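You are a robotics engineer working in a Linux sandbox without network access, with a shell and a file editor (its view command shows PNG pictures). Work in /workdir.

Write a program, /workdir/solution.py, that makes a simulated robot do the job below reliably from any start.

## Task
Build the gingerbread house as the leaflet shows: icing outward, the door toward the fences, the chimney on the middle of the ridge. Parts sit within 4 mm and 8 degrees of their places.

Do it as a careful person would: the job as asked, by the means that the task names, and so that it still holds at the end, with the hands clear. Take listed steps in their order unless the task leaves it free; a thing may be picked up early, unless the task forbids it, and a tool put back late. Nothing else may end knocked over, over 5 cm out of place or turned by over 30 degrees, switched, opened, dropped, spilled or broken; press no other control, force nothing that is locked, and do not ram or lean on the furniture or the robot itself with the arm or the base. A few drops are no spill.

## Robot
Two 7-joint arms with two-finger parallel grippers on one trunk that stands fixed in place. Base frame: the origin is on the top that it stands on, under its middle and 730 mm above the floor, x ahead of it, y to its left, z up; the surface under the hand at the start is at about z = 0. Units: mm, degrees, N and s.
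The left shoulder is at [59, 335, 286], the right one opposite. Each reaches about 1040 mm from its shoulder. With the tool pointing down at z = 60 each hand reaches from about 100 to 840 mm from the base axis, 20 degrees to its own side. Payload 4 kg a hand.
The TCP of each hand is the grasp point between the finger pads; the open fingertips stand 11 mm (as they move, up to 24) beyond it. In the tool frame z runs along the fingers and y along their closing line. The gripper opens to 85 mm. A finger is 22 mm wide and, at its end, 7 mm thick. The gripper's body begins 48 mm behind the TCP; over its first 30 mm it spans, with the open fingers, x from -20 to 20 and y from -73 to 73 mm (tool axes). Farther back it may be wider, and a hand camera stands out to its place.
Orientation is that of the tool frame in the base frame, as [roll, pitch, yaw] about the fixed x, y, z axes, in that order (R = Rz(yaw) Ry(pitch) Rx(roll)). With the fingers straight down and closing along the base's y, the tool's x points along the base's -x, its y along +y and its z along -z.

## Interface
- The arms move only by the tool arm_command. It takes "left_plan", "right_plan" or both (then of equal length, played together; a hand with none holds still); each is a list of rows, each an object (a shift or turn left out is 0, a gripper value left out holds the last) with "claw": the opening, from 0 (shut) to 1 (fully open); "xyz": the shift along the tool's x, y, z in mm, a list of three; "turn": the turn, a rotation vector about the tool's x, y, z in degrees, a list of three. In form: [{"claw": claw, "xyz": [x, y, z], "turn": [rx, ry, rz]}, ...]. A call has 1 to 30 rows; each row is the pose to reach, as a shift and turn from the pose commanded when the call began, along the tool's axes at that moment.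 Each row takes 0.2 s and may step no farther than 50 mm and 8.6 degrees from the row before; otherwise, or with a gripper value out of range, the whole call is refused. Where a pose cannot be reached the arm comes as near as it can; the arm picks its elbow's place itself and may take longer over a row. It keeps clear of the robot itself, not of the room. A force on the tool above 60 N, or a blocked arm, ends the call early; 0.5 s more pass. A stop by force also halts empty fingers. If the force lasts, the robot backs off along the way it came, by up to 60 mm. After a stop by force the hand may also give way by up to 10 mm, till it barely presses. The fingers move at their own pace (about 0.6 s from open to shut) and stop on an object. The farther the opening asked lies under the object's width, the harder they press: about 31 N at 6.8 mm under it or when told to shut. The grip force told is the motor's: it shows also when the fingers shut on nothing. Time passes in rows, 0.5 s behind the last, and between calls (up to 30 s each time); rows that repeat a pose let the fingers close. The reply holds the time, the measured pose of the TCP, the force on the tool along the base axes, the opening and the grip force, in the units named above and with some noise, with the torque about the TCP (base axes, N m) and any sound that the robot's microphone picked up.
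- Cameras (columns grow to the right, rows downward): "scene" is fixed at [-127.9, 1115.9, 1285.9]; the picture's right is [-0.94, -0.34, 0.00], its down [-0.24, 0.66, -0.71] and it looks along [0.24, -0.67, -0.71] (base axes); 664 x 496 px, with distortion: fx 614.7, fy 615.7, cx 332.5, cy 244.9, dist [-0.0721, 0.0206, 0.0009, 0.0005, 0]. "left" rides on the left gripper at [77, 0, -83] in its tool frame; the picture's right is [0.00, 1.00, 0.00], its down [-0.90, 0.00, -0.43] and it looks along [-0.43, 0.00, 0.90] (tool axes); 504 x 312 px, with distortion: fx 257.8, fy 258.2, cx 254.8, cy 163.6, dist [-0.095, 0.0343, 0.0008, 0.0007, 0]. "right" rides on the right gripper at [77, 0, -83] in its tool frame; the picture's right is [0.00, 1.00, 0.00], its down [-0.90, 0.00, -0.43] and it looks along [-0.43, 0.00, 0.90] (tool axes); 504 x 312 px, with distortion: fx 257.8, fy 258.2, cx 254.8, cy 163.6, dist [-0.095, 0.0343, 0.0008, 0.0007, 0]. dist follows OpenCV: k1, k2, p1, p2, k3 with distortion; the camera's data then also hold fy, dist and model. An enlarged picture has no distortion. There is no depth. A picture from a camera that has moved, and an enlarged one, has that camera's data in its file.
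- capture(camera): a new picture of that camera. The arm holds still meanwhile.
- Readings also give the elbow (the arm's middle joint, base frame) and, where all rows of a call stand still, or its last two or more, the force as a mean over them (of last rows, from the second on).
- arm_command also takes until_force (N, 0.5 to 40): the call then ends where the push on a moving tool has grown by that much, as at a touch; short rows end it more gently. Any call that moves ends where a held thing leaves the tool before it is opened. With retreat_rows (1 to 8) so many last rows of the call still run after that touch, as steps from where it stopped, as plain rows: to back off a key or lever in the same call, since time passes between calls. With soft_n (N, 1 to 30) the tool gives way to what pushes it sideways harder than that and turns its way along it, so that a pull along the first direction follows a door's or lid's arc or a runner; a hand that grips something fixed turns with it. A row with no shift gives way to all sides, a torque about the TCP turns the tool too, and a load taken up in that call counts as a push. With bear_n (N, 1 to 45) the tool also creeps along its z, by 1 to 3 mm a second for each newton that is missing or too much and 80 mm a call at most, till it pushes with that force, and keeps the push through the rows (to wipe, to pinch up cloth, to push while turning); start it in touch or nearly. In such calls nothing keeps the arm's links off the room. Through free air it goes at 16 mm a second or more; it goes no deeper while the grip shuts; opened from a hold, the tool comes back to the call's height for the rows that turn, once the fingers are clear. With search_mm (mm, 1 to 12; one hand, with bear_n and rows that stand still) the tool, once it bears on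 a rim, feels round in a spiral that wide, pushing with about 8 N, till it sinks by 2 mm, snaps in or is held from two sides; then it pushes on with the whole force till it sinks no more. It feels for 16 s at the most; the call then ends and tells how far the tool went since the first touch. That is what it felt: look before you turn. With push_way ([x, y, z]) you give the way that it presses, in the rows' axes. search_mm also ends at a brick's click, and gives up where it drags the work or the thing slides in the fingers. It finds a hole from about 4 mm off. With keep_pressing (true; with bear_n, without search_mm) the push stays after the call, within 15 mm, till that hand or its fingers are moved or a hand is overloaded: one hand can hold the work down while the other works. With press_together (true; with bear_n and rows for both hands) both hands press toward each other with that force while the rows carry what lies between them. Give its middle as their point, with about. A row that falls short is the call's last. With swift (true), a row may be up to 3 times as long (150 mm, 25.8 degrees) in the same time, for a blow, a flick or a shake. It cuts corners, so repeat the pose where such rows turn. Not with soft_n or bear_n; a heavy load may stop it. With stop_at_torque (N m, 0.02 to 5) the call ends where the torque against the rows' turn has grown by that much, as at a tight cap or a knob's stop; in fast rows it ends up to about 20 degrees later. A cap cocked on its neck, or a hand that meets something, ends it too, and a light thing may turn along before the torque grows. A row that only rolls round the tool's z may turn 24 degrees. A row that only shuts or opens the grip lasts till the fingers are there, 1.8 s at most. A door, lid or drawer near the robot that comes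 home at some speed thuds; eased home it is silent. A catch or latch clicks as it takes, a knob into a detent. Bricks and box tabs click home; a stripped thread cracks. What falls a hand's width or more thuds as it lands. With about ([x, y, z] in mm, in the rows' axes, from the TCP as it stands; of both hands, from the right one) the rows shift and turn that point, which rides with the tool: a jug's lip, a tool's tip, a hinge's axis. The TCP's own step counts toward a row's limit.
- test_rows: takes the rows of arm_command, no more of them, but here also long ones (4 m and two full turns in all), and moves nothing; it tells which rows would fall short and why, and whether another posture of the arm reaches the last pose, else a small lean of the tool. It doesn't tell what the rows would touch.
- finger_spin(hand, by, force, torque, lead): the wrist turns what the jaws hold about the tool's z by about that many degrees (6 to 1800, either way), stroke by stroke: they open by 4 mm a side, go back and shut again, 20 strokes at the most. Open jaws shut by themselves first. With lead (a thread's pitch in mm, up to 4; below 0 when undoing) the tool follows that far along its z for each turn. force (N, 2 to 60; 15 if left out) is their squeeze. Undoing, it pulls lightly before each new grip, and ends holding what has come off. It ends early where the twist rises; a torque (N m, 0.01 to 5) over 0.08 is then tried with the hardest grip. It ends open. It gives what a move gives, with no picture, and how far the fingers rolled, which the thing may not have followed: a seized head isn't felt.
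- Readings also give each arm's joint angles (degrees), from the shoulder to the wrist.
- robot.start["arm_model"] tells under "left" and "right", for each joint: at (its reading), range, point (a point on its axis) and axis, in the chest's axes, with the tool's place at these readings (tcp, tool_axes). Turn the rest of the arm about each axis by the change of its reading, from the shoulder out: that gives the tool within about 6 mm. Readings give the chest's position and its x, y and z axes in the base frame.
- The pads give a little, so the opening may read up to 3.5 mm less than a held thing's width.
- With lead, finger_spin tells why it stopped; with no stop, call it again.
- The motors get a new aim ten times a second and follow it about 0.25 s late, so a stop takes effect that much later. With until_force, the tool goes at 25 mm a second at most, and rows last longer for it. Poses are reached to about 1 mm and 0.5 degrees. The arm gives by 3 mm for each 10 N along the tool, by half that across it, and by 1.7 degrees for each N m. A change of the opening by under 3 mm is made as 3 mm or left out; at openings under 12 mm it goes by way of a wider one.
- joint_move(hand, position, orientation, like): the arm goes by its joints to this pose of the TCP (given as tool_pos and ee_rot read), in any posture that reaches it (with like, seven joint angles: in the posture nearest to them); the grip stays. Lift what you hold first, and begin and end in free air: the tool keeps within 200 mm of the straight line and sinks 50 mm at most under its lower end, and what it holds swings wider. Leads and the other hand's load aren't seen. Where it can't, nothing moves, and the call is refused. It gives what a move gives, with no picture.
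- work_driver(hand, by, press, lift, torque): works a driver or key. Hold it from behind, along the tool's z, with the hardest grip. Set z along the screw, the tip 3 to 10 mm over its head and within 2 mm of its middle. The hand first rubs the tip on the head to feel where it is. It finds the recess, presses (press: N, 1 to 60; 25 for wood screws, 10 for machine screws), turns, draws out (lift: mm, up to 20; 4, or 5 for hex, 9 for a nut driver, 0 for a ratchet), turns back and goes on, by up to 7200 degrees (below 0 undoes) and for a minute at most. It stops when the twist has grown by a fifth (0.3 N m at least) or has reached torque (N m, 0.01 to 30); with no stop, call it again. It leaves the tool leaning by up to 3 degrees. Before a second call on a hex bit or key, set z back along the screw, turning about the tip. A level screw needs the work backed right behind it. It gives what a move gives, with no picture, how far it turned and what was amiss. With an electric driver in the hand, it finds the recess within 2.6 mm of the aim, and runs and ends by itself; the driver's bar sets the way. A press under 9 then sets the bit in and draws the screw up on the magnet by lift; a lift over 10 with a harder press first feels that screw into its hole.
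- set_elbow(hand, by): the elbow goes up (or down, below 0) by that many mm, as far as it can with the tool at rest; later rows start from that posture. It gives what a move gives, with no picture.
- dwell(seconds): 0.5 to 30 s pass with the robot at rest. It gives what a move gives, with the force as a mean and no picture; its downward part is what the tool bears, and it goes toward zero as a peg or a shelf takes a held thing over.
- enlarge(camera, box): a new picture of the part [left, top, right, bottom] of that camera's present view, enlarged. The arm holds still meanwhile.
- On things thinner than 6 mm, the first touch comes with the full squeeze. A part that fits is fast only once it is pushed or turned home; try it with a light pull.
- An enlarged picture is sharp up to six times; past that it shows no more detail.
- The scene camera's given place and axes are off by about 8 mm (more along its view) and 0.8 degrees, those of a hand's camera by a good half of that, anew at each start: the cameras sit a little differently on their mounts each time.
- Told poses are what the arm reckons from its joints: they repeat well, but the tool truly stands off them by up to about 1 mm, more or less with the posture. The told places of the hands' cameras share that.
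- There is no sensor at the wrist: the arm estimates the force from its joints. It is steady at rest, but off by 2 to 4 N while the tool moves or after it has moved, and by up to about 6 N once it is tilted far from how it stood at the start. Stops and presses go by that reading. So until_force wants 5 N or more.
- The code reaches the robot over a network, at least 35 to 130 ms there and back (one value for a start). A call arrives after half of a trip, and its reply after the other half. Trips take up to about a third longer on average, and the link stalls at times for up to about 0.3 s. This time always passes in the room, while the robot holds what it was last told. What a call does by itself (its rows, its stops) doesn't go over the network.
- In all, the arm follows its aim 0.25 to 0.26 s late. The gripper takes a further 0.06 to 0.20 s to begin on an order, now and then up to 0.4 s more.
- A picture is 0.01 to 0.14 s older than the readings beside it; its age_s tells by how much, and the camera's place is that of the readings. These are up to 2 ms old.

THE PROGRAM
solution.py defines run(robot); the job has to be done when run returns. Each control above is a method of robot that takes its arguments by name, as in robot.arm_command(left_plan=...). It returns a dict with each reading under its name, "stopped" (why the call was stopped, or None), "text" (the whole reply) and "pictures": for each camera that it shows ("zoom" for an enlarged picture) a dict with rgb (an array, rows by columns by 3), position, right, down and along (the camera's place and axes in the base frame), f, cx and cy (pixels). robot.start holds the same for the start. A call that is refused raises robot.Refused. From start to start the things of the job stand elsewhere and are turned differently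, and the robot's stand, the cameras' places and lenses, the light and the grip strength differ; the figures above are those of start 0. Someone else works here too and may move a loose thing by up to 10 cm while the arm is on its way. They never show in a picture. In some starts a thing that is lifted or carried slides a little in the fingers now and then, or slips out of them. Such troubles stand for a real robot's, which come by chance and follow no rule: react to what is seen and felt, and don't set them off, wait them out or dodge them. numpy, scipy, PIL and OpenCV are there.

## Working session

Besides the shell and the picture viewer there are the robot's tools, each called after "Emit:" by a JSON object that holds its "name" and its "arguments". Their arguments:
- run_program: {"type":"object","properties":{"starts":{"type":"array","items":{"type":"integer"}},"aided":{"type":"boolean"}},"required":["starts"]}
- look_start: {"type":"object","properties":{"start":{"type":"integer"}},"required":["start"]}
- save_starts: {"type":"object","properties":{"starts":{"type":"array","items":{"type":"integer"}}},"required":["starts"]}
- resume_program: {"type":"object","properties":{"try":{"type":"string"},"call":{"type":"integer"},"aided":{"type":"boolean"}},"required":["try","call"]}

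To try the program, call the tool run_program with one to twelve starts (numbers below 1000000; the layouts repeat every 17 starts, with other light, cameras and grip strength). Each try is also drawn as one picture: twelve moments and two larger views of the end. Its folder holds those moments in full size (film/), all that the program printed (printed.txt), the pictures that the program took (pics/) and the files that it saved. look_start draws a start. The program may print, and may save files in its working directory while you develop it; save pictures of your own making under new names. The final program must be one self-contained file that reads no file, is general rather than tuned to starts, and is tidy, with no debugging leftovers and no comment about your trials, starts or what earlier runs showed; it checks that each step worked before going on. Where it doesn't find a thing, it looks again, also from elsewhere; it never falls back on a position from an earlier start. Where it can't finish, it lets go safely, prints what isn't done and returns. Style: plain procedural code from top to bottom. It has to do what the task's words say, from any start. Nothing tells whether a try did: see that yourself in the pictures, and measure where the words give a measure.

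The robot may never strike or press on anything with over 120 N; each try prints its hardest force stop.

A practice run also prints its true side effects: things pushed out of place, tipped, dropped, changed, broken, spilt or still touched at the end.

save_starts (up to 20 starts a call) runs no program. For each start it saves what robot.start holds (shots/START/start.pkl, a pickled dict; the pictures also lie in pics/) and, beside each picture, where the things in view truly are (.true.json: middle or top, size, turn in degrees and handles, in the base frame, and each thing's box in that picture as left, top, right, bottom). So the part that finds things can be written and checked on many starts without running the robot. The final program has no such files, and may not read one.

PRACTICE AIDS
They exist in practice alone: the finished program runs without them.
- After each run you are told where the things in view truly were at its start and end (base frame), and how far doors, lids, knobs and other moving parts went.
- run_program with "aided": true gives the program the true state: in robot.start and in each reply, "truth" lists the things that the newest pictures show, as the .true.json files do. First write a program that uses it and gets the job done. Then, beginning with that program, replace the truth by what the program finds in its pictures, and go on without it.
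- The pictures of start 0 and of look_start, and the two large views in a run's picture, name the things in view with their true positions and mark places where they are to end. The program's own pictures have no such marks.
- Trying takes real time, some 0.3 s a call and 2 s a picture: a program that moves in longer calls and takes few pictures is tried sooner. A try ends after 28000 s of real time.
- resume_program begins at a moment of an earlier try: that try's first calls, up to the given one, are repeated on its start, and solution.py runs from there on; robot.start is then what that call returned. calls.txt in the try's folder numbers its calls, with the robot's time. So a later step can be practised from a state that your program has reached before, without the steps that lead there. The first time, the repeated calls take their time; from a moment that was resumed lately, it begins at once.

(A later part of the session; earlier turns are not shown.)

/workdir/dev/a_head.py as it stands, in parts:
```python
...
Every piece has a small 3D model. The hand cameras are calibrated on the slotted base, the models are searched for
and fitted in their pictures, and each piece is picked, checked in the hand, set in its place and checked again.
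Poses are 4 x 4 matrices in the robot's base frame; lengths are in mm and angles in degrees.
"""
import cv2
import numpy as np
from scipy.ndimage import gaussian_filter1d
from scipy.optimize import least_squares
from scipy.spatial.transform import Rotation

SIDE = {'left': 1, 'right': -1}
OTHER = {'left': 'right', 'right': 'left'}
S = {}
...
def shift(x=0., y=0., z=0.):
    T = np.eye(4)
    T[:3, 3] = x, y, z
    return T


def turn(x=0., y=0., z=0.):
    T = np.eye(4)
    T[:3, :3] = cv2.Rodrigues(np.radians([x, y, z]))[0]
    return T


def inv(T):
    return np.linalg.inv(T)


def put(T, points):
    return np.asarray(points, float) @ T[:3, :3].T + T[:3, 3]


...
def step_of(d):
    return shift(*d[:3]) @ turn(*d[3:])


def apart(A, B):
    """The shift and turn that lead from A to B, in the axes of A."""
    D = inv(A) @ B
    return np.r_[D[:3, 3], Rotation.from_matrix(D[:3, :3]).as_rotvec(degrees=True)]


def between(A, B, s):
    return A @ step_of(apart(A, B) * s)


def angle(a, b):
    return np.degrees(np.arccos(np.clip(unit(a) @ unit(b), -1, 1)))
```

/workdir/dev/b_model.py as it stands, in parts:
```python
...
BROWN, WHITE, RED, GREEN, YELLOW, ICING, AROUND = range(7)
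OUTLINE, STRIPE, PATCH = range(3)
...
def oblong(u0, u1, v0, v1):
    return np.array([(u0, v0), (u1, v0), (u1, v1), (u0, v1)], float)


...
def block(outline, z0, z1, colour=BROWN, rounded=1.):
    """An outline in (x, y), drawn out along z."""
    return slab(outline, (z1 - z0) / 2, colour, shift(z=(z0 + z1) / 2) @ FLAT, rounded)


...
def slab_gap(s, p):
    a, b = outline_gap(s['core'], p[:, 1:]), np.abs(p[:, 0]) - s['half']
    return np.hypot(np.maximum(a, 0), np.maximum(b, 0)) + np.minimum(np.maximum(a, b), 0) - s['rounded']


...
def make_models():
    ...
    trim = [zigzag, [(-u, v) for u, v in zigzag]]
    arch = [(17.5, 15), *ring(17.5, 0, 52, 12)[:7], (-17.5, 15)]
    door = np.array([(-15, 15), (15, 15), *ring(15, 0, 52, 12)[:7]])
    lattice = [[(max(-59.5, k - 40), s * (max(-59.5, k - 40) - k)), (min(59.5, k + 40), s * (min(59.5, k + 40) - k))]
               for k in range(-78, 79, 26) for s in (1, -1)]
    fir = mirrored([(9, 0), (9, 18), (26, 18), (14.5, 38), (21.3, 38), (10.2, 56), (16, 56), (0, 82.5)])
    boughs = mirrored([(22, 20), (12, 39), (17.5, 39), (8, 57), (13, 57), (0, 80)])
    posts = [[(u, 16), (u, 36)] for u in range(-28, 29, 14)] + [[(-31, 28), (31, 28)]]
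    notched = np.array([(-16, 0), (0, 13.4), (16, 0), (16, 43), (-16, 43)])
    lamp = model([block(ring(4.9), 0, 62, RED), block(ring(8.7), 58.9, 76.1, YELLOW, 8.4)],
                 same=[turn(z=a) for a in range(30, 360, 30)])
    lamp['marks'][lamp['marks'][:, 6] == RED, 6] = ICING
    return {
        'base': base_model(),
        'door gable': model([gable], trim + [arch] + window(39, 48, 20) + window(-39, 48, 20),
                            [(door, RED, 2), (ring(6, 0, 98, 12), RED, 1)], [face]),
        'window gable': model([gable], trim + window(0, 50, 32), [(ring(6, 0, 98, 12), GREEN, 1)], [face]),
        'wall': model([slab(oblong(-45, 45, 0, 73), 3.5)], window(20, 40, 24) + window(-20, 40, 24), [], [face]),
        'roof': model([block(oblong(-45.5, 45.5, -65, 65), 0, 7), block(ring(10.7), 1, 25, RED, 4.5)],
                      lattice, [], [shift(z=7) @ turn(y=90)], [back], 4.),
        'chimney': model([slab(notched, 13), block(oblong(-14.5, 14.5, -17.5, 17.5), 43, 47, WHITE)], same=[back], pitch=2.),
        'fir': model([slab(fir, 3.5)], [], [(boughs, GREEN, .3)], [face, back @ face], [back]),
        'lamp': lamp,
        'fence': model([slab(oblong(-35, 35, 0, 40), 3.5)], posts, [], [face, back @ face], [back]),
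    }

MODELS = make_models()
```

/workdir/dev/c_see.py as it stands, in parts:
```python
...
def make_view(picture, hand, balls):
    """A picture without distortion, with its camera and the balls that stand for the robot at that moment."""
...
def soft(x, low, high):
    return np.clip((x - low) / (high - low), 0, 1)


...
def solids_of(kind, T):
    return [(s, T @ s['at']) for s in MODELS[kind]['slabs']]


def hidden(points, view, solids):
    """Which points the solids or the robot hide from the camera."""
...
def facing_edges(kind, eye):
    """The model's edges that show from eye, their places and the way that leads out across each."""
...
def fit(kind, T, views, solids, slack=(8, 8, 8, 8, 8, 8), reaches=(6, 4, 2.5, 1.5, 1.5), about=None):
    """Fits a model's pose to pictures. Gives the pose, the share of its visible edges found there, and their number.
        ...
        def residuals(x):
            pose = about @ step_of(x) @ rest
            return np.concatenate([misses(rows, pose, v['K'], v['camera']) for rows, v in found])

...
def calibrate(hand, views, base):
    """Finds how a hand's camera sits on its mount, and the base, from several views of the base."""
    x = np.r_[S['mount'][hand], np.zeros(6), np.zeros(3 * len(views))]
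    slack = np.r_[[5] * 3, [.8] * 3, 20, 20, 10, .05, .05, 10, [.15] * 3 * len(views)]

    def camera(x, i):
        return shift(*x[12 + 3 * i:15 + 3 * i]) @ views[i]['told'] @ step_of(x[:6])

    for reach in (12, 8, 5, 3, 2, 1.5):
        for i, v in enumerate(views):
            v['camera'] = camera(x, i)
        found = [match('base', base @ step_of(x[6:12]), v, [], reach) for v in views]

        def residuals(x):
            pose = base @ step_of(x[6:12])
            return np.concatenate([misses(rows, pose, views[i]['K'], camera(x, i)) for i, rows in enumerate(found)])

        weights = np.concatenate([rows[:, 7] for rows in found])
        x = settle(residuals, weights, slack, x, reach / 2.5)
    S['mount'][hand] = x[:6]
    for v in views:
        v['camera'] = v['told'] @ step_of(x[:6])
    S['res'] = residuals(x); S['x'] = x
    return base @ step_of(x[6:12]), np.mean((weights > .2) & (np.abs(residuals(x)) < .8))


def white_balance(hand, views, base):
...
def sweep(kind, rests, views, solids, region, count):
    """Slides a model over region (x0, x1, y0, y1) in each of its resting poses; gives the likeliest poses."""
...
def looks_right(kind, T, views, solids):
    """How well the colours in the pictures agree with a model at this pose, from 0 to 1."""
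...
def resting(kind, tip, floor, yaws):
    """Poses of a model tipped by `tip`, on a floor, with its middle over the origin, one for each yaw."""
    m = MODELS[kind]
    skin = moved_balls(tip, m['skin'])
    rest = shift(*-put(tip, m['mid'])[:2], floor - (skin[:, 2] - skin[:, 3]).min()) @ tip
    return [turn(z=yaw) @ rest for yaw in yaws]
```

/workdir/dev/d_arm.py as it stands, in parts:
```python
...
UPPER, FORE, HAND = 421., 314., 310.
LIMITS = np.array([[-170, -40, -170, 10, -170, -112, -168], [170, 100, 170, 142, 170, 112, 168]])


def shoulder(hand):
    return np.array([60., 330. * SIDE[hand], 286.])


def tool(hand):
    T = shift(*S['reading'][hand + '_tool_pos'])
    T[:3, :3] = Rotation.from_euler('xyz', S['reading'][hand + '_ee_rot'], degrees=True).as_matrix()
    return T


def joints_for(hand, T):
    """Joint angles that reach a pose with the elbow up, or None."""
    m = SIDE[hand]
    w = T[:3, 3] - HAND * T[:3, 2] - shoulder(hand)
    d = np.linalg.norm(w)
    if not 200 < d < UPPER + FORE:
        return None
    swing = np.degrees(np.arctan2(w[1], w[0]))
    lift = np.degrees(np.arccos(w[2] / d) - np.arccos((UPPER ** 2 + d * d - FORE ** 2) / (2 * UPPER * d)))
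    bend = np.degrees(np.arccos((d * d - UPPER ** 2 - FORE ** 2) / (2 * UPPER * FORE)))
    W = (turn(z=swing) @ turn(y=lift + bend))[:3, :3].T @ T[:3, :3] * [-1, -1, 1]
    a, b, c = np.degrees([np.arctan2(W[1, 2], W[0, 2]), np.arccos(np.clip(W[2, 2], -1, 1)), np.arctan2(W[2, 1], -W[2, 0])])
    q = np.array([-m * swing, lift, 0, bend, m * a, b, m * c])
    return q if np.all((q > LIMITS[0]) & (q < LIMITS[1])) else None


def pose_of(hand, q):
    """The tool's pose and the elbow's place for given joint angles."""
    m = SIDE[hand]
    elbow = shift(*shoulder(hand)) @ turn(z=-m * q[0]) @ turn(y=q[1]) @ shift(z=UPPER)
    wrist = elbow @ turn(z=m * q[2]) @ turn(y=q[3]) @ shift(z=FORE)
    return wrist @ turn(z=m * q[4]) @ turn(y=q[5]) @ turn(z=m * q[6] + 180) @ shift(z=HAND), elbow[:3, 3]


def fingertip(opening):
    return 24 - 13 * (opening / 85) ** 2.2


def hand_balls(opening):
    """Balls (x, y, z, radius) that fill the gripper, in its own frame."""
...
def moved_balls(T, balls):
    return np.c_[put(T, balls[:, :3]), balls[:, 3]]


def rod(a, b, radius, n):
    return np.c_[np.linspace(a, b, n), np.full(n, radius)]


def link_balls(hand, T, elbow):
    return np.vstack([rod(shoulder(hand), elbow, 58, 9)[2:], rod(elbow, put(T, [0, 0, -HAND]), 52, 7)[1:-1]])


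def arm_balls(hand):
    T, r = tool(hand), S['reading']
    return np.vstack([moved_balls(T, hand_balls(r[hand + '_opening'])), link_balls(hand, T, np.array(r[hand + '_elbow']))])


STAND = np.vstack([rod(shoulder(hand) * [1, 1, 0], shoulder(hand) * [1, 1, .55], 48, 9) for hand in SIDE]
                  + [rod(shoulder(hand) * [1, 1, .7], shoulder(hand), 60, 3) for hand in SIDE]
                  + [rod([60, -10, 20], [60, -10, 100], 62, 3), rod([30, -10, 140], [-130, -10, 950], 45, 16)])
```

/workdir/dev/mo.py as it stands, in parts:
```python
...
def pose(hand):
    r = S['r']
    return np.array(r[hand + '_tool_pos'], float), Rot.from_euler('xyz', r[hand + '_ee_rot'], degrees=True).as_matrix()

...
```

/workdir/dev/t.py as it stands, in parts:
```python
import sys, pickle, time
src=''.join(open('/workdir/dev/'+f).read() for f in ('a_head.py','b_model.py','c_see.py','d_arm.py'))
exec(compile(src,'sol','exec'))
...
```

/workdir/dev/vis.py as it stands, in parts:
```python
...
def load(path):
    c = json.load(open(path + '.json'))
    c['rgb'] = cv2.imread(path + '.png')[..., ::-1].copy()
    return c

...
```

```bash
cd /workdir && python3 - <<'EOF'
import re
p='dev/a_head.py'; s=open(p).read()
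s=s.replace("from scipy.optimize import least_squares\n","from scipy.spatial.distance import cdist\n")
s=s.replace("S = {}\n","UP = np.array([0., 0, 1])\nS = {}\n\n\nclass Hitch(Exception):\n    \"\"\"A step did not work out.\"\"\"\n")
s=s.replace('''def angle(a, b):''','''def along_way(T, way, distance):
    return shift(*way * distance) @ T


def angle(a, b):''')
open(p,'w').write(s)
p='dev/b_model.py'; s=open(p).read()
s=s.replace("[(-16, 0), (0, 13.4), (16, 0), (16, 43), (-16, 43)]","[(-16, 0), (-13, 0), (0, 10.8), (13, 0), (16, 0), (16, 43), (-16, 43)]")
open(p,'w').write(s)
p='dev/c_see.py'; s=open(p).read()
s=s.replace("    S['res'] = residuals(x); S['x'] = x\n","")
open(p,'w').write(s)
p='dev/d_arm.py'; s=open(p).read()
s=s.replace("""    q = np.array([-m * swing, lift, 0, bend, m * a, b, m * c])
    return q if np.all((q > LIMITS[0]) & (q < LIMITS[1])) else None
""","""    if abs(a) > 110:
        a, b, c = a - 180 * np.sign(a), -b, c - 180 * np.sign(c)
    q = np.array([-m * swing, lift, 0, bend, m * a, b, m * c])
    return q if np.all((q > LIMITS[0]) & (q < LIMITS[1])) and abs(b) > 10 else None
""")
s=s.replace("[-170, -40, -170, 10, -170, -112, -168], [170, 100, 170, 142, 170, 112, 168]","[-165, -40, -165, 15, -165, -110, -164], [165, 100, 165, 140, 165, 110, 164]")
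s=s.replace("rod(shoulder(hand), elbow, 58, 9)[2:]","rod(shoulder(hand), elbow, 58, 9)[3:]")
open(p,'w').write(s)
EOF
cat > dev/e_move.py <<'EOF'


# ---------------------------------------------------------------- room to move

def standing(but=None):
    """The solids of the base, the racks and the pieces whose places are known."""
    return S['fixed'] + [s for p in S['pieces'] if p['T'] is not None and p is not but for s in solids_of(p['kind'], p['T'])]


def room_gap(balls):
    """How far balls stay from the table, the board and the bounds of the work space around the base."""
    x, y, _ = put(inv(S['base']), balls[:, :3]).T
    z = balls[:, 2]
    board = np.max([np.abs(x - 25) - 150, np.abs(y) - 400, z - BOARD], 0)
    sides = np.interp(x, [-60, 0, 180], [600, 520, 470]) - np.abs(y)
    leaflet = np.maximum((160 + .72 * z - x) / 1.232, np.maximum(z - 330, np.abs(y - 70) - 250))
    behind = np.maximum(205 - x, z - 120)
    return np.min([z, board, sides, leaflet, behind, 430 - x], 0) - balls[:, 3]


def ball_gap(balls, others):
    return (cdist(balls[:, :3], others[:, :3]) - others[:, 3]).min(1) - balls[:, 3]


def solid_gap(balls, solids):
    gap = np.full(len(balls), 50.)
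    for s, T in solids:
        p = (balls[:, :3] - T[:3, 3]) @ T[:3, :3]
        near = np.flatnonzero(np.maximum(s['box'][0] - p, p - s['box'][1]).max(1) - balls[:, 3] < gap)
        if len(near):
            gap[near] = np.minimum(gap[near], slab_gap(s, p[near]) - balls[near, 3])
    return gap


def arm_at(hand, q, riding):
    T, elbow = pose_of(hand, q)
    return np.vstack([moved_balls(T, riding), link_balls(hand, T, elbow)])


def gaps(hand, postures, riding, solids, robot=STAND):
    """The least room that an arm has in each posture, with balls riding on its tool."""
    balls = np.vstack([arm_at(hand, q, riding) for q in postures])
    gap = np.min([room_gap(balls), solid_gap(balls, solids), ball_gap(balls, robot) - 5], 0)
    return gap.reshape(len(postures), -1).min(1)


def postures_along(hand, poses):
    """Postures along the straight lines through some poses, or None where the arm cannot follow them."""
    postures = [joints_for(hand, poses[0])]
    for A, B in zip(poses, poses[1:]):
        d = apart(A, B)
        postures += [joints_for(hand, A @ step_of(d * s)) for s in np.linspace(0, 1, int(np.abs(d).max() / 12) + 2)[1:]]
    if all(q is not None for q in postures) and np.abs(np.diff(postures, axis=0)).max(initial=0) < 25:
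        return postures


def room_along(hand, poses, riding, solids, robot=STAND):
    postures = postures_along(hand, poses)
    return gaps(hand, postures, riding, solids, robot).min() if postures else -99.


def stand_off(hand, T, way, riding, solids):
    """The nearest pose along a way from T in which the arm has room all round, or None."""
    for distance in range(24, 190, 12):
        q = joints_for(hand, along_way(T, way, distance))
        if q is None:
            return None
        if gaps(hand, [q], riding, solids)[0] > 18:
            return along_way(T, way, distance)


def loaded(opening, kind, in_hand):
    return np.vstack([hand_balls(opening), moved_balls(in_hand, MODELS[kind]['skin'])])


def riding_on(hand):
    piece, opening = S['held'].get(hand), S['reading'][hand + '_opening']
    return loaded(opening, piece['kind'], piece['in hand']) if piece else hand_balls(opening)


def rest_of_robot(hand):
    """Balls for the stand, the other arm with its load, and the room which that arm is about to need."""
    other = OTHER[hand]
    return np.vstack([STAND, arm_balls(other), moved_balls(tool(other), riding_on(other)), *S['claimed'][other]])


def route(hand, T):
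    """Postures that lead to a pose with room to spare, rising no higher than needed, or None."""
    start, end = np.array(S['reading'][hand + '_joint angles']), joints_for(hand, T)
    if end is None:
        return None
    scene = riding_on(hand), standing(S['held'].get(hand)), rest_of_robot(hand)
    first, last = gaps(hand, [start, end], *scene)
    if last < 2:
        return None
    for height in [0, *range(120, 540, 40)]:
        raised = [joints_for(hand, shift(z=height - P[2, 3]) @ P) for P in (tool(hand), T) if P[2, 3] < height - 15]
        if any(q is None for q in raised):
            continue
        stops = [start, *raised, end]
        path = np.vstack([np.linspace(a, b, int(np.abs(b - a).max() / 2.5) + 2) for a, b in zip(stops, stops[1:])])
        need = np.minimum(first + .6 * np.abs(path - start).max(1), last + .6 * np.abs(path - end).max(1)) - 4
        if all((gaps(hand, path[i::4], *scene) > np.minimum(need[i::4], 25)).all() for i in range(min(4, len(path)))):
            return [q for a, b in zip(stops, stops[1:]) for q in np.linspace(a, b, int(np.abs(b - a).max() / 100) + 2)[1:]]


# ---------------------------------------------------------------- moving

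def act(control, **arguments):
    """Calls a control, takes in the readings, and sees that nothing has left the fingers. Tells why it stopped."""
    try:
        reading = S['reading'] = getattr(S['robot'], control)(**arguments)
    except S['robot'].Refused as refusal:
        raise Hitch(str(refusal))
    hand = arguments.get('hand', 'left' if 'left_plan' in arguments else 'right')
    piece = S['held'].get(hand)
    if piece:
        piece['T'] = tool(hand) @ piece['in hand']
        if 'left the tool' in (reading['stopped'] or '') or reading[hand + '_opening'] < S['jaws'][hand] + 1.5:
            del S['held'][hand]
            piece['last seen'], piece['T'], S['aim'][hand] = piece['T'], None, tool(hand)
            raise Hitch('it slipped out of the fingers')
    return reading['stopped']


def jaws(hand, opening):
    S['jaws'][hand] = min(opening, 85)
    act('arm_command', **{hand + '_plan': [{'claw': S['jaws'][hand] / 85}] * 2})


def glide(hand, T, pace=12., feel=False):
    """Goes straight to a pose, in rows of `pace` mm; with feel it stops at a touch. Tells whether it got there."""
    start = S['aim'][hand]
    d = apart(start, T)
    length = np.linalg.norm(d[:3])
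    n = min(int(max(length / pace, np.linalg.norm(d[3:]) / 4)) + 1, 30)
    rows = [{'xyz': list(d[:3] * s), 'turn': list(d[3:] * s)} for s in np.linspace(0, 1, n + 1)[1:]]
    stopped = act('arm_command', **{hand + '_plan': rows}, **({'until_force': 7} if feel else {}))
    if not stopped:
        S['aim'][hand] = T
    elif "on the row's line" in stopped and length > 1:
        S['aim'][hand] = between(start, T, np.clip(apart(start, tool(hand))[:3] @ d[:3] / length ** 2, 0, 1))
    else:
        S['aim'][hand] = tool(hand)
    return not stopped


def follow(hand, stops):
    for q in stops:
        T = pose_of(hand, q)[0]
        stopped = act('joint_move', hand=hand, position=list(T[:3, 3]), like=list(q),
                      orientation=list(Rotation.from_matrix(T[:3, :3]).as_euler('xyz', degrees=True)))
        S['aim'][hand] = T
        if stopped or np.abs(apart(T, tool(hand))).max() > 5:
            S['aim'][hand] = tool(hand)
            raise Hitch('the arm was stopped on its way')


def park(hand):
    """Takes a hand up and out of the other one's way."""
    S['claimed'][OTHER[hand]] = []
    for lean in (130, 100):
        T = shift(430, 330 * SIDE[hand], 720 - 3.5 * lean + 300) @ turn(y=lean) @ turn(z=90)
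        if np.abs(apart(T, tool(hand))).max() < 5:
            return
        stops = route(hand, T)
        if stops:
            return follow(hand, stops)
    raise Hitch('no way to clear the %s hand' % hand)


def travel(hand, T):
    stops = route(hand, T)
    if not stops and OTHER[hand] not in S['held']:
        park(OTHER[hand])
        stops = route(hand, T)
    if not stops:
        raise Hitch('no free way for the %s hand' % hand)
    follow(hand, stops)


def claim(hand, poses, riding):
    """Keeps the other arm out of the room that this one needs at these poses."""
    room = [arm_at(hand, joints_for(hand, T), riding) for T in poses]
    if ball_gap(np.vstack(room), arm_balls(OTHER[hand])).min() < 30:
        park(OTHER[hand])
    S['claimed'][hand] = room
EOF
python3 - <<'EOF'
import re
p='/workdir/dev/a_head.py'; s=open(p).read()
s=s.replace("UP = np.array([0., 0, 1])\n","UP = np.array([0., 0, 1])\nBOARD = 12.\n")
open(p,'w').write(s)
exec(open('/workdir/dev/t.py').read())
for lean in (160,130,100):
  for x,z in ((430,720-3.5*lean+300),(400,500),(380,450),(528,795)):
    T=shift(x,330,z)@turn(y=lean)@turn(z=90); print(lean,x,z,joints_for('left',T), joints_for('right',shift(y=-660)@T))
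EOF
```

```text
160 430 460.0 [ -0.    -6.34   0.    87.76   0.    78.59 -90.  ] [ 0.   -6.34  0.   87.76 -0.   78.59 90.  ]
160 400 500 [ -0.    -9.15   0.    82.56   0.    86.59 -90.  ] [ 0.   -9.15  0.   82.56 -0.   86.59 90.  ]
160 380 450 [ -0.   -13.28   0.    94.94   0.    78.34 -90.  ] [  0.   -13.28   0.    94.94  -0.    78.34  90.  ]
160 528 795 None None
130 430 565.0 [ -0.   -23.47   0.    96.41   0.    57.05 -90.  ] [  0.   -23.47   0.    96.41  -0.    57.05  90.  ]
130 400 500 [ -0.   -29.59   0.   110.95   0.    48.64 -90.  ] [  0.   -29.59   0.   110.95  -0.    48.64  90.  ]
130 380 450 [ -0.   -33.32   0.   121.23   0.    42.09 -90.  ] [  0.   -33.32   0.   121.23  -0.    42.09  90.  ]
130 528 795 None None
100 430 670.0 [ -0.   -34.14   0.   107.6    0.    26.54 -90.  ] [  0.   -34.14   0.   107.6   -0.    26.54  90.  ]
100 400 500 None None
100 380 450 None None
100 528 795 [ -0.   -15.09   0.    75.23   0.    39.86 -90.  ] [  0.   -15.09   0.    75.23  -0.    39.86  90.  ]
```

```bash
cd /workdir && ls dev && python3 - <<'EOF'
p='dev/e_move.py'; s=open(p).read()
a=s.index("def park(hand):")
s=s[:a]+'''def park(hand, posture=PARKS[0]):
    """Takes a hand up and out of the other one's way."""
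    S['claimed'][OTHER[hand]] = []
    T = pose_of(hand, [*posture, np.clip(S['reading'][hand + '_joint angles'][6], -150, 150)])[0]
    if np.abs(apart(T, tool(hand))).max() > 15:
        stops = route(hand, T)
        if not stops:
            raise Hitch('no way to clear the %s hand' % hand)
        follow(hand, stops)


def travel(hand, T):
    stops = route(hand, T)
    for posture in PARKS:
        if not stops and OTHER[hand] not in S['held']:
            park(OTHER[hand], posture)
            stops = route(hand, T)
    if not stops:
        raise Hitch('no free way for the %s hand' % hand)
    follow(hand, stops)


def claim(hand, poses, riding):
    """Keeps the other arm out of the room that this one needs at these poses."""
    room = np.vstack([arm_at(hand, joints_for(hand, T), riding) for T in poses])
    for posture in PARKS:
        if ball_gap(room, arm_balls(OTHER[hand])).min() < 30:
            park(OTHER[hand], posture)
    S['claimed'][hand] = [room]
'''
open(p,'w').write(s)
p='dev/d_arm.py'; s=open(p).read()
s=s.replace("\n\n\ndef shoulder(hand):","\nPARKS = [(0, -10, 0, 85, 0, 75), (0, -15, 0, 75, 0, 40)]\n\n\ndef shoulder(hand):",1)
open(p,'w').write(s)
EOF
tail -45 dev/e_move.py | head -12; head -12 dev/d_arm.py
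```

```text
a_head.py
b_model.py
base.py
c_see.py
d_arm.py
e1.py
e2.py
e3.py
e4.py
e5.py
e6.py
e7.py
e_move.py
k.py
mo.py
mont.py
t.py
vis.py
    else:
        S['aim'][hand] = tool(hand)
    return not stopped


def follow(hand, stops):
    for q in stops:
        T = pose_of(hand, q)[0]
        stopped = act('joint_move', hand=hand, position=list(T[:3, 3]), like=list(q),
                      orientation=list(Rotation.from_matrix(T[:3, :3]).as_euler('xyz', degrees=True)))
        S['aim'][hand] = T
        if stopped or np.abs(apart(T, tool(hand))).max() > 5:

# ---------------------------------------------------------------- the arms

UPPER, FORE, HAND = 421., 314., 310.
LIMITS = np.array([[-165, -40, -165, 15, -165, -110, -164], [165, 100, 165, 140, 165, 110, 164]])
PARKS = [(0, -10, 0, 85, 0, 75), (0, -15, 0, 75, 0, 40)]


def shoulder(hand):
    return np.array([60., 330. * SIDE[hand], 286.])
```

```bash
cd /workdir && cat > dev/f_find.py <<'EOF'


# ---------------------------------------------------------------- looking

def robot_balls():
    return np.vstack([STAND, *map(arm_balls, SIDE)])


def eye_of(hand, T):
    return T @ S['eye'][hand] @ step_of(S['mount'][hand])


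def snap(hand, point=None, radius=0.):
    """A view from a hand's camera: the whole picture, or what lies within radius of a point, enlarged."""
    if point is not None:
        lens, p = S['robot'].start['pictures'][hand], put(inv(eye_of(hand, tool(hand))), point)
        slant, size = p[:2] / max(p[2], 20), np.array(lens['rgb'].shape[1::-1])
        bend = np.polyval([lens['dist'][1], lens['dist'][0], 1], min(slant @ slant, 1.5))
        half = np.minimum(max(radius * lens['f'] / max(p[2], 20), 42), size / 2)
        mid = np.clip(slant * bend * lens['f'] + [lens['cx'], lens['cy']], half, size - half)
        if half[0] < size[0] * .4:
            box = np.r_[mid - half, mid + half].round().astype(int).tolist()
            return make_view(S['robot'].enlarge(camera=hand, box=box)['pictures']['zoom'], hand, robot_balls())
    return make_view(S['robot'].capture(camera=hand)['pictures'][hand], hand, robot_balls())


def go_look(hand, point, merit, reaches=(260, 330), rolls=range(0, 360, 45)):
    """Takes a hand's camera to the free place around a point that has the most merit for the least travel."""
    now, mount, options = np.array(S['reading'][hand + '_joint angles']), turn(x=-12) @ inv(S['eye'][hand]), []
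    for reach, rise, around in product(reaches, (25, 40, 55, 70, 84), range(0, 360, 20)):
        sight = shift(*point) @ turn(z=around) @ turn(y=90 + rise) @ shift(z=-reach)
        poses = [sight @ turn(z=roll) @ mount for roll in rolls]
        poses = [(T, q) for T in poses for q in [joints_for(hand, T)] if q is not None]
        if poses:
            worth = merit(sight[:3, 3])
            options += [(np.abs(q - now).max() / 250 - worth, T, q) for T, q in poses]
    scene = riding_on(hand), standing(), rest_of_robot(hand)
    free = (T for _, T, q in sorted(options, key=lambda o: o[0]) if gaps(hand, [q], *scene)[0] > 35)
    for T in islice(free, 25):
        stops = route(hand, T)
        if stops:
            return follow(hand, stops)
    raise Hitch('no free place to look from')


def look_along(hand, point, around, rise, reach, rolls=range(0, 360, 45)):
    """Looks at a point as nearly as can be in the given direction."""
    way = (turn(z=around) @ turn(y=90 + rise))[:3, 2]
    go_look(hand, point, lambda eye: -angle(point - eye, way) / 10, [reach], rolls)


def insight(kind, T, eye, solids, balls):
    """How much a view from eye would tell about each of a piece's shifts and turns."""
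    m = MODELS[kind]
    E, local, across = (a[::2] for a in facing_edges(kind, put(inv(T), eye)))
    lifted = local + np.where(E[:, 12:13] == OUTLINE, across * .8, E[:, 6:9] * .5)
    seen = ~hidden(put(T, lifted), {'camera': shift(*eye), 'balls': balls}, solids_of(kind, T) + solids)
    J = np.c_[across, np.cross(local - m['mid'], across) / m['radius']][seen]
    return J.T @ J * min(1, 250 / np.linalg.norm(eye - T[:3, 3]))


def look_at(hand, kind, T, solids, eyes=(), balls=None):
    """Goes where a piece shows best, given the places that it is already seen from."""
    balls = np.vstack([STAND, arm_balls(OTHER[hand])]) if balls is None else balls
    solids = [(s, at) for s, at in solids if np.linalg.norm(at[:3, 3] - T[:3, 3]) < 260]
    known = np.eye(6) + sum(insight(kind, T, eye, solids, balls) for eye in eyes)
    go_look(hand, middle(kind, T), lambda eye: np.linalg.slogdet(known + insight(kind, T, eye, solids, balls))[1] / 4)


def middle(kind, T):
    return put(T, MODELS[kind]['mid'])


def close_up(hand, kind, T):
    return snap(hand, middle(kind, T), MODELS[kind]['radius'] + 30)


def anchored(view, solids):
    """Corrects a view's camera so that the base shows just where it is taken to be."""
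    seen = fit('base', S['base'], [view], solids[1:], (1.2, 1.2, 1.2, .2, .2, .2), (4, 2.5, 1.5), view['camera'])[0]
    view['camera'] = S['base'] @ inv(seen) @ view['camera']
    return view


def best_fit(kind, starts, views, solids, slack, about=None):
    """Fits from one start after another until a fit is good. Gives the best pose and how sure it is, from 0 to 1."""
    best = starts[0], 0.
    for T in starts:
        T, share, count = fit(kind, T, views, solids, slack, about=about)
        sure = share * soft(count, 5, 25) * soft(looks_right(kind, T, views, solids), 0, .5)
        if sure > best[1] + .03:
            best = T, sure
        if best[1] > .75:
            break
    return best


# ---------------------------------------------------------------- finding

def find_base():
    """Finds the base in the first pictures, or else from higher up and farther out."""
    views = [make_view(S['robot'].start['pictures'][hand], hand, robot_balls()) for hand in SIDE]
    for move in (shift(z=120), shift(-80, 0, 40), shift(x=130), None):
        for _, T in sweep('base', resting('base', np.eye(4), BOARD, range(0, 360, 4)), views, [], (150, 600, -225, 225), 3):
            fits = [fit('base', T, [v], [], (15, 15, 10, 1, 1, 5), (14, 8, 5, 3, 2, 1.5)) for v in views]
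            T, share, count = max(fits, key=lambda f: f[1] * min(f[2], 200))
            if share > .55 and count > 100:
                return shift(*T[:2, 3], BOARD + 22) @ turn(z=np.degrees(np.arctan2(T[1, 0], T[0, 0])))
        if move is not None:
            for hand in SIDE:
                glide(hand, move @ S['aim'][hand], 30)
            views = [snap(hand) for hand in SIDE]
    raise Hitch('the base is nowhere to be seen')


def calibrate_camera(hand):
    """Looks at the base from several sides. Gives the base as this hand sees it."""
    views = []
    for sides in (((0, 55), (60, 84), (100, 55), (180, 70), (260, 70)), ((220, 55), (140, 70), (40, 55))):
        for around, rise in sides:
            look_along(hand, S['base'][:3, 3], around * SIDE[hand], rise, 300, [90])
            views.append(snap(hand))
        white_balance(hand, views, S['base'])
        base, share = calibrate(hand, views, S['base'])
        if share > .6:
            return base
    raise Hitch('the %s camera does not show the base well enough' % hand)


def survey(hand, turned=0):
    """Views of a hand's half of the work space."""
    side, views = SIDE[hand], []
    for spots, around, rise in (([(-90, 190), (-90, 350)], 180, 84), ([(75, 265)], 15, 55)):
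        points = [put(S['base'], [x, y * side, -10]) for x, y in spots]
        look_along(hand, np.mean(points, 0), (around + turned) * side, rise, 340)
        views += [snap(hand)] + [snap(hand, p, 130) for p in points]
    return views


def rack_under(kind, T):
    s = block(oblong(-10, 10, -FOOT[kind] - 7, FOOT[kind] + 7), 0, 14, WHITE, 0)
    return [(s, T @ s['at'])]


def laid_out(kind):
    """The poses in which a piece may be waiting."""
    if kind == 'roof':
        return resting(kind, np.eye(4), BOARD - 4, range(0, 180, 5))
    if kind == 'chimney':
        return resting(kind, np.eye(4), BOARD, range(0, 180, 15)) + resting(kind, turn(x=90), 2, range(0, 360, 10))
    return resting(kind, np.eye(4), BOARD, [apart(np.eye(4), S['base'])[5]])


def likely(kind, rests, views, region, count):
    """The likeliest poses of a piece in some views, each with a rating, the best first."""
    solids, found = standing(), []
    for score, T in sweep(kind, rests, views, solids, region, count + 4):
        racked = kind in FOOT and T[2, 2] > .99
        near = solids + (rack_under(kind, T) if racked else [])
        T, share, _ = fit(kind, T, views, near, (8, 8, .5, .5, .5, 3) if racked else (8, 8, 6, 8, 8, 8))
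        found.append((10 * score * share * looks_right(kind, T, views, near), T))
    return sorted(found, key=lambda f: -f[0])


def work_space():
    x, y = S['base'][:2, 3]
    return x - 250, x + 175, y - 450, y + 450


def take_stock(views):
    """Gives each piece the pose that the views suggest; of two alike, the one on its own side."""
    for kind in ('roof', 'wall', 'door gable', 'window gable', 'fir', 'lamp', 'fence', 'chimney'):
        pieces = [p for p in S['pieces'] if p['kind'] == kind]
        found = [T for rating, T in likely(kind, laid_out(kind), views, work_space(), len(pieces)) if rating > .5]
        for piece, T in zip(pieces, sorted(found[:len(pieces)], key=lambda T: -T[1, 3])):
            piece['T'] = T
            S['fixed'] += rack_under(kind, T) if kind in FOOT else []


def nearer_hand(point):
    return 'left' if point[1] > 0 else 'right'


def confirm(piece, T):
    """Looks closely whether a piece is at a pose. If so, sets its pose and gives the views."""
    kind, solids, views = piece['kind'], standing(piece), []
    hand = nearer_hand(middle(kind, T))
    jaws(hand, 85)
    for _ in range(1 if kind in FOOT and T[2, 2] > .99 else 2):
        look_at(hand, kind, T, solids, [v['camera'][:3, 3] for v in views])
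        views.append(close_up(hand, kind, T))
        starts = [shift(*d) @ T for d in ((0, 0, 0), (6, 0, 0), (-6, 0, 0), (0, 6, 0), (0, -6, 0))]
        T, sure = best_fit(kind, starts, views, solids, (6, 6, 4, 6, 6, 6))
        if sure < .4:
            return None
    piece['T'] = T
    return views


def locate(piece):
    """Makes sure where a piece is, and searches for it if it is not there. Gives close views of it."""
    kind = piece['kind']
    views = piece['T'] is not None and confirm(piece, piece['T'])
    if views:
        return views
    if piece['T'] is not None:
        piece['last seen'], piece['T'] = piece['T'], None
    first = nearer_hand(piece['last seen'][:3, 3])
    for hand, turned in ((first, 0), (OTHER[first], 0), (first, 70), (OTHER[first], 70)):
        park(OTHER[hand])
        jaws(hand, 85)
        for rating, T in likely(kind, laid_out(kind), survey(hand, turned), work_space(), 1)[:3]:
            views = rating > .15 and confirm(piece, T)
            if views:
                return views
    raise Hitch('it is nowhere to be seen')
EOF
cat > dev/g_build.py <<'EOF'


# ---------------------------------------------------------------- grips and ways

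def grips(point, yaws, leans, depth, width, cost=0.):
    """Grips from a piece's top whose fingertips end `depth` beyond a point; at yaw 0 they close along its y."""
    return [dict(pose=shift(*point) @ turn(z=yaw) @ turn(y=180 + lean) @ shift(z=depth - fingertip(width)),
                 width=width, cost=cost + abs(lean) / 20) for yaw in yaws for lean in leans]


FACES, ENDS, ROUND = (90, 270), (0, 180), range(0, 360, 30)
SLIGHT, STEEP = (0, 15, -15, 30, -30), (0, 20, -20, 45, -45, 60, -60, 75, -75, 90, -90)
GABLE = grips((0, 0, 103), FACES, SLIGHT, 19, 7)
GRIPS = {
    'door gable': GABLE,
    'window gable': GABLE,
    'wall': grips((0, 0, 52), FACES, SLIGHT, 19, 7),
    'roof': grips((0, 0, 16), ROUND, [0], 6.5, 21) + grips((0, 0, 17), ROUND, [20, -20], 3.5, 21, 1),
    'chimney': grips((0, 0, 31), FACES, STEEP, 10, 28) + grips((0, 0, 31), ENDS, STEEP, 10, 34, .5),
    'fir': grips((0, 0, 60), FACES, SLIGHT, 19, 7),
    'lamp': grips((0, 0, 67.5), ROUND, STEEP, 14, 17),
    'fence': (grips((0, 0, 32), FACES, SLIGHT, 12, 7) + grips((0, 0, 30), ENDS, SLIGHT, 10, 70, 1.5)),
}

# The last poses on the way into place, as shifts and turns from it. A wall goes down between the gables at a slant.
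SLOT = [(0, 0, 18, 0, 0, 0), (0, 0, .3, 0, 0, 0)]
WAYS = {'wall': [(0, 0, 20, 0, 0, 25), *SLOT], 'roof': [(-2.5, 0, 4, 0, 0, 0), (-.5, 0, .5, 0, 0, 0)],
        'chimney': [(0, 0, 7, 0, 0, 0), (0, 0, .7, 0, 0, 0)]}


def taking(hand, piece, grip):
    """The room for taking a piece with a grip, and the tool's poses before, at and after that."""
    at, solids, wide = piece['T'] @ grip['pose'], standing(piece), hand_balls(min(grip['width'] + 16, 85))
    up = piece['T'][:3, 2] if piece['T'][2, 2] > .9 and piece['kind'] in FOOT else UP
    before = stand_off(hand, at, -at[:3, 2], wide, standing())
    after = stand_off(hand, at, up, loaded(grip['width'], piece['kind'], inv(grip['pose'])), solids)
    if before is None or after is None:
        return -99., None
    room = min(room_along(hand, [before, at], wide, solids), room_along(hand, [at, after], hand_balls(grip['width']), solids))
    return room, [before, at, after]


def setting(hand, piece, goal, same, in_hand, width):
    """The room for setting a held piece down at a goal, its poses on the way there, and the tool's pose afterwards."""
    kind, solids, wide = piece['kind'], standing(piece), hand_balls(min(width + 12, 85))
    steps = [goal @ step_of(d) @ same for d in WAYS.get(kind, SLOT)]
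    poses = [T @ inv(in_hand) for T in steps]
    hover = stand_off(hand, poses[0], goal[:3, 2], loaded(width, kind, in_hand), solids)
    away = stand_off(hand, poses[-1], -poses[-1][:3, 2], wide, solids + solids_of(kind, steps[-1]))
    if hover is None or away is None:
        return -99., None, None
    room = min(room_along(hand, [hover, *poses], hand_balls(width), solids), room_along(hand, [poses[-1], away], wide, solids))
    return room, [hover @ in_hand, *steps], away


def roomiest(options, room_of):
    """Of options that begin with a cost, the one with the most room (8 mm are enough) less its cost."""
    best, score = None, -np.inf
    for option in sorted(options, key=lambda o: o[0]):
        if 8 - option[0] <= score:
            break
        room = room_of(*option[1:])
        if room > .5 and min(room, 8) - option[0] > score:
            best, score = option[1:], min(room, 8) - option[0]
    return best


def goal_of(piece):
    return S['base'] @ piece['goal']


def choose_grip(piece):
    """The hand and grip that take a piece from where it is to its place, or None."""
    options = []
    for hand, grip in product(SIDE, GRIPS[piece['kind']]):
        q = joints_for(hand, piece['T'] @ grip['pose'])
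        for same in MODELS[piece['kind']]['same'] if q is not None else []:
            r = joints_for(hand, goal_of(piece) @ same @ grip['pose'])
            if r is not None:
                stretch = max(q[1], r[1], 30) / 20 + (hand != nearer_hand(piece['T'][:3, 3]))
                options.append((grip['cost'] + np.abs(q - r).max() / 150 + stretch, hand, grip, same))

    def room_of(hand, grip, same):
        room = taking(hand, piece, grip)[0]
        return room if room < .5 else min(room, setting(hand, piece, goal_of(piece), same, inv(grip['pose']), grip['width'])[0])

    best = roomiest(options, room_of)
    return best and best[:2]


# ---------------------------------------------------------------- handling

def squeeze(hand, width):
    """Grips a plate firmly and anything thicker gently. Tells whether the fingers met what they should."""
    jaws(hand, 0 if width < 10 else width - 4)
    while S['reading'][hand + '_grasp_force'] < 11 and S['jaws'][hand] > max(width - 11, 3):
        jaws(hand, S['jaws'][hand] - 3)
    return max(width - 7, S['jaws'][hand] + 2) < S['reading'][hand + '_opening'] < width + 4


def let_go(hand, width):
    S['held'].pop(hand, None)
    for more in (0, 3, 6, 12):
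        jaws(hand, width + more)


def still_there(hand, piece, views):
    """Sees from where the hand is that a piece has not been moved, and refines its pose."""
    kind, T, solids = piece['kind'], piece['T'], standing(piece)
    view = close_up(hand, kind, T)
    seen, share, count = fit(kind, T, [view], solids, (2, 2, 2, 2, 2, 2), (4, 2.5, 1.5))
    if count > 15 and (share < .3 or np.linalg.norm(middle(kind, seen) - middle(kind, T)) > 5):
        return False
    views.append(view)
    piece['T'] = fit(kind, T, views, solids, (3, 3, 3, 3, 3, 3), (2.5, 1.5, 1.5))[0]
    return True


def pick(piece):
    """Finds a piece, takes it and lifts it clear. Gives the hand that holds it."""
    views = locate(piece)
    choice = choose_grip(piece)
    if not choice:
        raise Hitch('there is no room to take it')
    hand, grip = choice
    before, at, after = taking(hand, piece, grip)[1]
    jaws(hand, grip['width'] + 16)
    claim(hand, [before, at, after], riding_on(hand))
    travel(hand, before)
    if not still_there(hand, piece, views):
        raise Hitch('it has been moved')
    lift, at = after[:3, 3] - at[:3, 3], piece['T'] @ grip['pose']
    before = at @ shift(z=apart(at, before)[2])
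    glide(hand, before)
    if not (glide(hand, at, 4, True) and still_there(hand, piece, views) and squeeze(hand, grip['width'])):
        jaws(hand, grip['width'] + 16)
        glide(hand, before)
        raise Hitch('the fingers missed it')
    piece.update({'in hand': inv(tool(hand)) @ piece['T'], 'width': grip['width'], 'taken from': piece['T']})
    S['held'][hand] = piece
    glide(hand, shift(*lift) @ at, 6)
    return hand


def watch(piece):
    """Views of a piece from both hands, tied to the base."""
    return [anchored(close_up(hand, piece['kind'], piece['T']), standing()) for hand in SIDE]


def measure_held(hand, piece):
    """Measures how a piece sits in the fingers; it may have slid or swung in them."""
    T = tool(hand)
    slips = [(0, 0)] + [(slide, swing) for swing in (0, 9, -9, 20, -20, 35, -35) for slide in (0, 8, 16) if slide or swing]
    starts = [shift(z=-slide) @ T @ turn(y=swing) @ piece['in hand'] for slide, swing in slips]
    seen, sure = best_fit(piece['kind'], starts, watch(piece), standing(piece), (4, 1.5, 5, 2, 8, 2), T)
    if sure < .35:
        raise Hitch('it cannot be made out in the fingers')
    piece['T'], piece['in hand'] = seen, inv(T) @ seen


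def line_up(hand, piece, target, slack, upright):
    """Brings a held piece to a pose, by sight. Tells whether it is there within slack (across, along, degrees)."""
    for again in (1, 1, 1.5):
        if upright and np.linalg.norm(apart(target, piece['T'])[3:]) > .45:
            free = glide(hand, target @ inv(piece['in hand']), 4, True)
        else:
            T = S['aim'][hand].copy()
            T[:3, 3] = tool(hand)[:3, 3] + target[:3, 3] - piece['T'][:3, 3]
            free = glide(hand, T, 4 if upright else 2, True)
        measure_held(hand, piece)
        d = apart(target, piece['T'])
        if (np.array([np.linalg.norm(d[:2]), abs(d[2]), np.linalg.norm(d[3:])]) < np.multiply(slack, again)).all():
            return True
        if not free:
            break
    return False


def plan_setting(hand, piece, goal):
    now, options = np.array(S['reading'][hand + '_joint angles']), []
    for same in MODELS[piece['kind']]['same']:
        q = joints_for(hand, goal @ same @ inv(piece['in hand']))
        options += [(np.abs(q - now).max() / 150, same)] if q is not None else []
    best = roomiest(options, lambda same: setting(hand, piece, goal, same, piece['in hand'], piece['width'])[0])
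    if not best:
        raise Hitch('there is no room to set it down')
    return setting(hand, piece, goal, *best, piece['in hand'], piece['width'])[1:]


def place(hand, piece):
    """Carries a piece to its place and sets it in, while the other hand's camera watches."""
    steps, away = plan_setting(hand, piece, goal_of(piece))
    poses = [T @ inv(piece['in hand']) for T in steps]
    claim(hand, [*poses, away], riding_on(hand))
    travel(hand, poses[0])
    jaws(OTHER[hand], 85)
    hiding = np.vstack([STAND, arm_at(hand, joints_for(hand, poses[-2]), hand_balls(piece['width']))])
    look_at(OTHER[hand], piece['kind'], steps[-2], standing(piece), [eye_of(hand, poses[-2])[:3, 3]], hiding)
    measure_held(hand, piece)
    steps, away = plan_setting(hand, piece, goal_of(piece))
    slacks = [(1.5, 3, 2)] * (len(steps) - 2) + [(.7, 1.2, .8), (1.8, 1.5, 2.2)]
    reached, i = [S['aim'][hand]], 0
    for _ in range(len(steps) + 8):
        if line_up(hand, piece, steps[i], slacks[i], i < len(steps) - 1):
            reached, i = reached[:i] + [S['aim'][hand]], i + 1
            if i == len(steps):
                break
        else:
            i = max(i - 1, 0)
            glide(hand, reached[i], 4)
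            measure_held(hand, piece)
    else:
        for T in reached[i::-1]:
            glide(hand, T, 4)
        raise Hitch('it does not go in')
    let_go(hand, piece['width'])
    glide(hand, S['aim'][hand] @ shift(z=apart(S['aim'][hand], away)[2]), 6)


def off_place(piece):
    """How far a piece is from its place, in mm and degrees."""
    kind, goal = piece['kind'], goal_of(piece)
    turned = min(np.linalg.norm(apart(goal @ same, piece['T'])[3:]) for same in MODELS[kind]['same'])
    return (np.linalg.norm(middle(kind, goal) - middle(kind, piece['T'])),
            angle(goal[:3, 2], piece['T'][:3, 2]) if kind == 'lamp' else turned)


def sits_right(piece, views):
    """Measures a piece that has been set down, which may have tipped since."""
    starts = [piece['T'] @ turn(x, y) for x, y in ((0, 0), (0, 10), (0, -10), (10, 0), (-10, 0))]
    piece['T'], sure = best_fit(piece['kind'], starts, views, standing(piece), (3, 3, 3, 8, 8, 4))
    distance, turned = off_place(piece)
    return sure > .35 and distance < 3 and turned < 4


# ---------------------------------------------------------------- the job

def make_pieces():
    """The pieces in the leaflet's order, with their places on the base."""
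    sides = (('left', 1), ('right', -1))
    rows = [('door gable', 'door gable', shift(-15.3, 0, -14)),
            ('window gable', 'window gable', shift(85.3, 0, -14) @ turn(z=180))]
    rows += [(name + ' wall', 'wall', shift(35, 56.5 * s, -14) @ turn(z=-90 * s)) for name, s in sides]
    rows += [(name + ' roof', 'roof', shift(35, 35.6 * s, 84) @ turn(x=-40 * s) @ turn(z=90 * s)) for name, s in sides]
    rows += [('chimney', 'chimney', shift(35, 0, 112.5))]
    rows += [(name + ' fir', 'fir', shift(-50, 98 * s, -14)) for name, s in sides]
    rows += [('lamp', 'lamp', shift(-53, 40, -14))]
    rows += [(name + ' fence', 'fence', shift(-87, 55 * s, -14)) for name, s in sides]
    return [{'name': name, 'kind': kind, 'goal': goal, 'T': None, 'last seen': goal, 'done': False} for name, kind, goal in rows]


def begin(robot):
    S.clear()
    S.update(robot=robot, reading=robot.start, pieces=make_pieces(), fixed=[], held={})
    S['aim'] = {hand: tool(hand) for hand in SIDE}
    S['jaws'] = {hand: 85 for hand in SIDE}
    S['claimed'] = {hand: [] for hand in SIDE}
    S['mount'] = {hand: np.zeros(6) for hand in SIDE}
    S['balance'] = {hand: np.ones(3, np.float32) for hand in SIDE}
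    S['eye'] = {hand: inv(tool(hand)) @ make_view(robot.start['pictures'][hand], hand, STAND)['told'] for hand in SIDE}


def get_bearings():
    S['base'] = find_base()
    S['fixed'] = solids_of('base', S['base'])
    S['unseen'] = True
    bases, views = [], []
    for hand in ('right', 'left'):
        park(OTHER[hand])
        bases.append(calibrate_camera(hand))
        views += survey(hand)
    S['base'] = between(*bases, .5)
    S['fixed'] = solids_of('base', S['base'])
    S['unseen'] = False
    take_stock(views)


def fit_in(piece):
    for _ in range(4):
        try:
            hand = next((hand for hand in S['held']), None) or pick(piece)
            place(hand, piece)
            piece['done'] = sits_right(piece, watch(piece))
        except Hitch as hitch:
            print('%s: %s' % (piece['name'], hitch))
        S['claimed'] = {hand: [] for hand in SIDE}
        if piece['done']:
            return


def run(robot):
    begin(robot)
    try:
        get_bearings()
        for piece in S['pieces']:
            fit_in(piece)
            if not piece['done']:
                break
        for hand in SIDE:
            park(hand)
    except Hitch as hitch:
        print(hitch)
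    undone = [p['name'] for p in S['pieces'] if not p['done']]
    print('Not done: ' + ', '.join(undone) if undone else 'The house is built.')
EOF
python3 - <<'EOF'
p='/workdir/dev/a_head.py'; s=open(p).read()
s=s.replace('import cv2\n','from itertools import islice, product\n\nimport cv2\n')
open(p,'w').write(s)
p='/workdir/dev/b_model.py'; s=open(p).read()
s=s.replace("MODELS = make_models()\n","MODELS = make_models()\nFOOT = {'door gable': 60, 'window gable': 60, 'wall': 45, 'fence': 35, 'fir': 9, 'lamp': 3}\n")
open(p,'w').write(s)
p='/workdir/dev/e_move.py'; s=open(p).read()
s=s.replace("""    return np.min([z, board,""","""    return np.min([z - 130 * S['unseen'], board,""")
open(p,'w').write(s)
p='/workdir/dev/t.py'; s=open(p).read()
s=s.replace("'d_arm.py'))","'d_arm.py','e_move.py','f_find.py','g_build.py'))")
open(p,'w').write(s)
EOF
cat > /tmp/t7.py <<'EOF'
exec(open('/workdir/dev/t.py').read())
import json
class R: pass
for s in range(17):
    r=R(); r.start=pickle.load(open(f'/workdir/shots/{s}/start.pkl','rb')); begin(r)
    tr=[t for t in json.load(open(f'/workdir/shots/{s}/pics/000_scene.true.json'))['things'] if t['name']=='slotted base']
    t0=time.time()
    views = [make_view(r.start['pictures'][hand], hand, robot_balls()) for hand in SIDE]
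    o=''
    for sc, T in sweep('base', resting('base', np.eye(4), BOARD, range(0, 360, 4)), views, [], (150, 600, -225, 225), 3):
        fits = [fit('base', T, [v], [], (15, 15, 10, 1, 1, 5), (14, 8, 5, 3, 2, 1.5)) for v in views]
        T, share, count = max(fits, key=lambda f: f[1] * min(f[2], 200))
        o+=' | %.2f %.2f %d %s'%(sc,share,count,apart(np.eye(4),T)[[0,1,2,5]].round().astype(int))
    print(s,tr and tr[0]['centre'][:2],o,'%.0fs'%(time.time()-t0))
EOF
python3 /tmp/t7.py
```

```text
0 [332.0, -30.0]  | 0.38 0.99 309 [334 -29  35   0] | 0.26 0.52 190 [360 -29  34   0] | 0.24 0.57 469 [ 404  -29   34 -180] 1s
1 [332.0, -30.0]  | 0.28 1.00 274 [338 -24  35   0] | 0.24 0.54 434 [408 -24  35 180] | 0.20 0.20 518 [438 -24  35   0] 1s
2 [332.0, -30.0]  | 0.32 1.00 335 [335 -31  41   0] | 0.28 0.57 460 [395 -31  36 180] | 0.24 0.56 204 [298 -31  36   0] 1s
3 [332.0, -30.0]  | 0.48 1.00 341 [327 -29  37   0] | 0.34 0.59 479 [402 -29  35 180] | 0.29 0.43 379 [353 -29  37   0] 1s
4 [332.0, -30.0]  | 0.40 1.00 315 [333 -31  34   0] | 0.28 0.59 475 [ 403  -31   34 -180] | 0.23 0.44 351 [359 -31  35   0] 1s
5 [282.0, -30.0]  | 0.33 1.00 351 [281 -33  28   0] | 0.24 0.55 518 [ 351  -32   28 -180] | 0.22 0.43 381 [308 -33  29   0] 1s
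6 [332.0, -30.0]  | 0.36 1.00 320 [337 -28  38   0] | 0.27 0.59 481 [407 -29  38 180] | 0.26 0.44 200 [356 -32  36   0] 1s
7 [332.0, -30.0]  | 0.37 1.00 181 [327 -29  35   0] | 0.25 0.54 217 [354 -29  35   0] | 0.25 0.44 518 [ 400  -33   32 -180] 1s
8 [332.0, -30.0]  | 0.43 1.00 353 [331 -28  25   0] | 0.30 0.55 518 [401 -28  25 180] | 0.28 0.44 312 [363 -33  32   0] 1s
9 [332.0, -30.0]  | 0.45 0.96 455 [331 -32  33   0] | 0.30 0.51 518 [401 -33  33 180] | 0.30 0.52 194 [360 -30  29   0] 1s
10 [332.0, -30.0]  | 0.41 0.97 273 [332 -29  32   0] | 0.28 0.52 433 [402 -29  31 180] | 0.25 0.55 205 [305 -29  32   0] 1s
11 [282.0, 20.0]  | 0.20 0.50 205 [309  17  35   0] | 0.17 0.20 491 [579 152  21   0] | 0.16 0.08 311 [415   8  31 173] 1s
12 [332.0, -30.0]  | 0.32 1.00 277 [331 -34  37   0] | 0.23 0.48 244 [360 -31  36   0] | 0.22 0.55 437 [401 -34  37 180] 1s
13 [332.0, -30.0]  | 0.36 0.97 380 [339 -30  28   0] | 0.29 0.31 515 [365 -30  29   0] | 0.22 0.38 377 [308 -27  30   0] 1s
14 [282.0, 20.0]  | 0.25 0.56 239 [307  19  26   0] | 0.25 0.46 362 [ 351   20   26 -180] | 0.20 0.35 399 [ 377   20   26 -180] 1s
15 [332.0, -30.0]  | 0.42 1.00 234 [332 -33  40   0] | 0.24 0.47 319 [358 -33  39   0] | 0.23 0.50 394 [402 -33  39 180] 1s
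16 [332.0, 20.0]  | 0.43 0.97 339 [338  19  31   0] | 0.34 0.53 472 [403  17  41 180] | 0.29 0.54 220 [307  17  42   0] 1s
```

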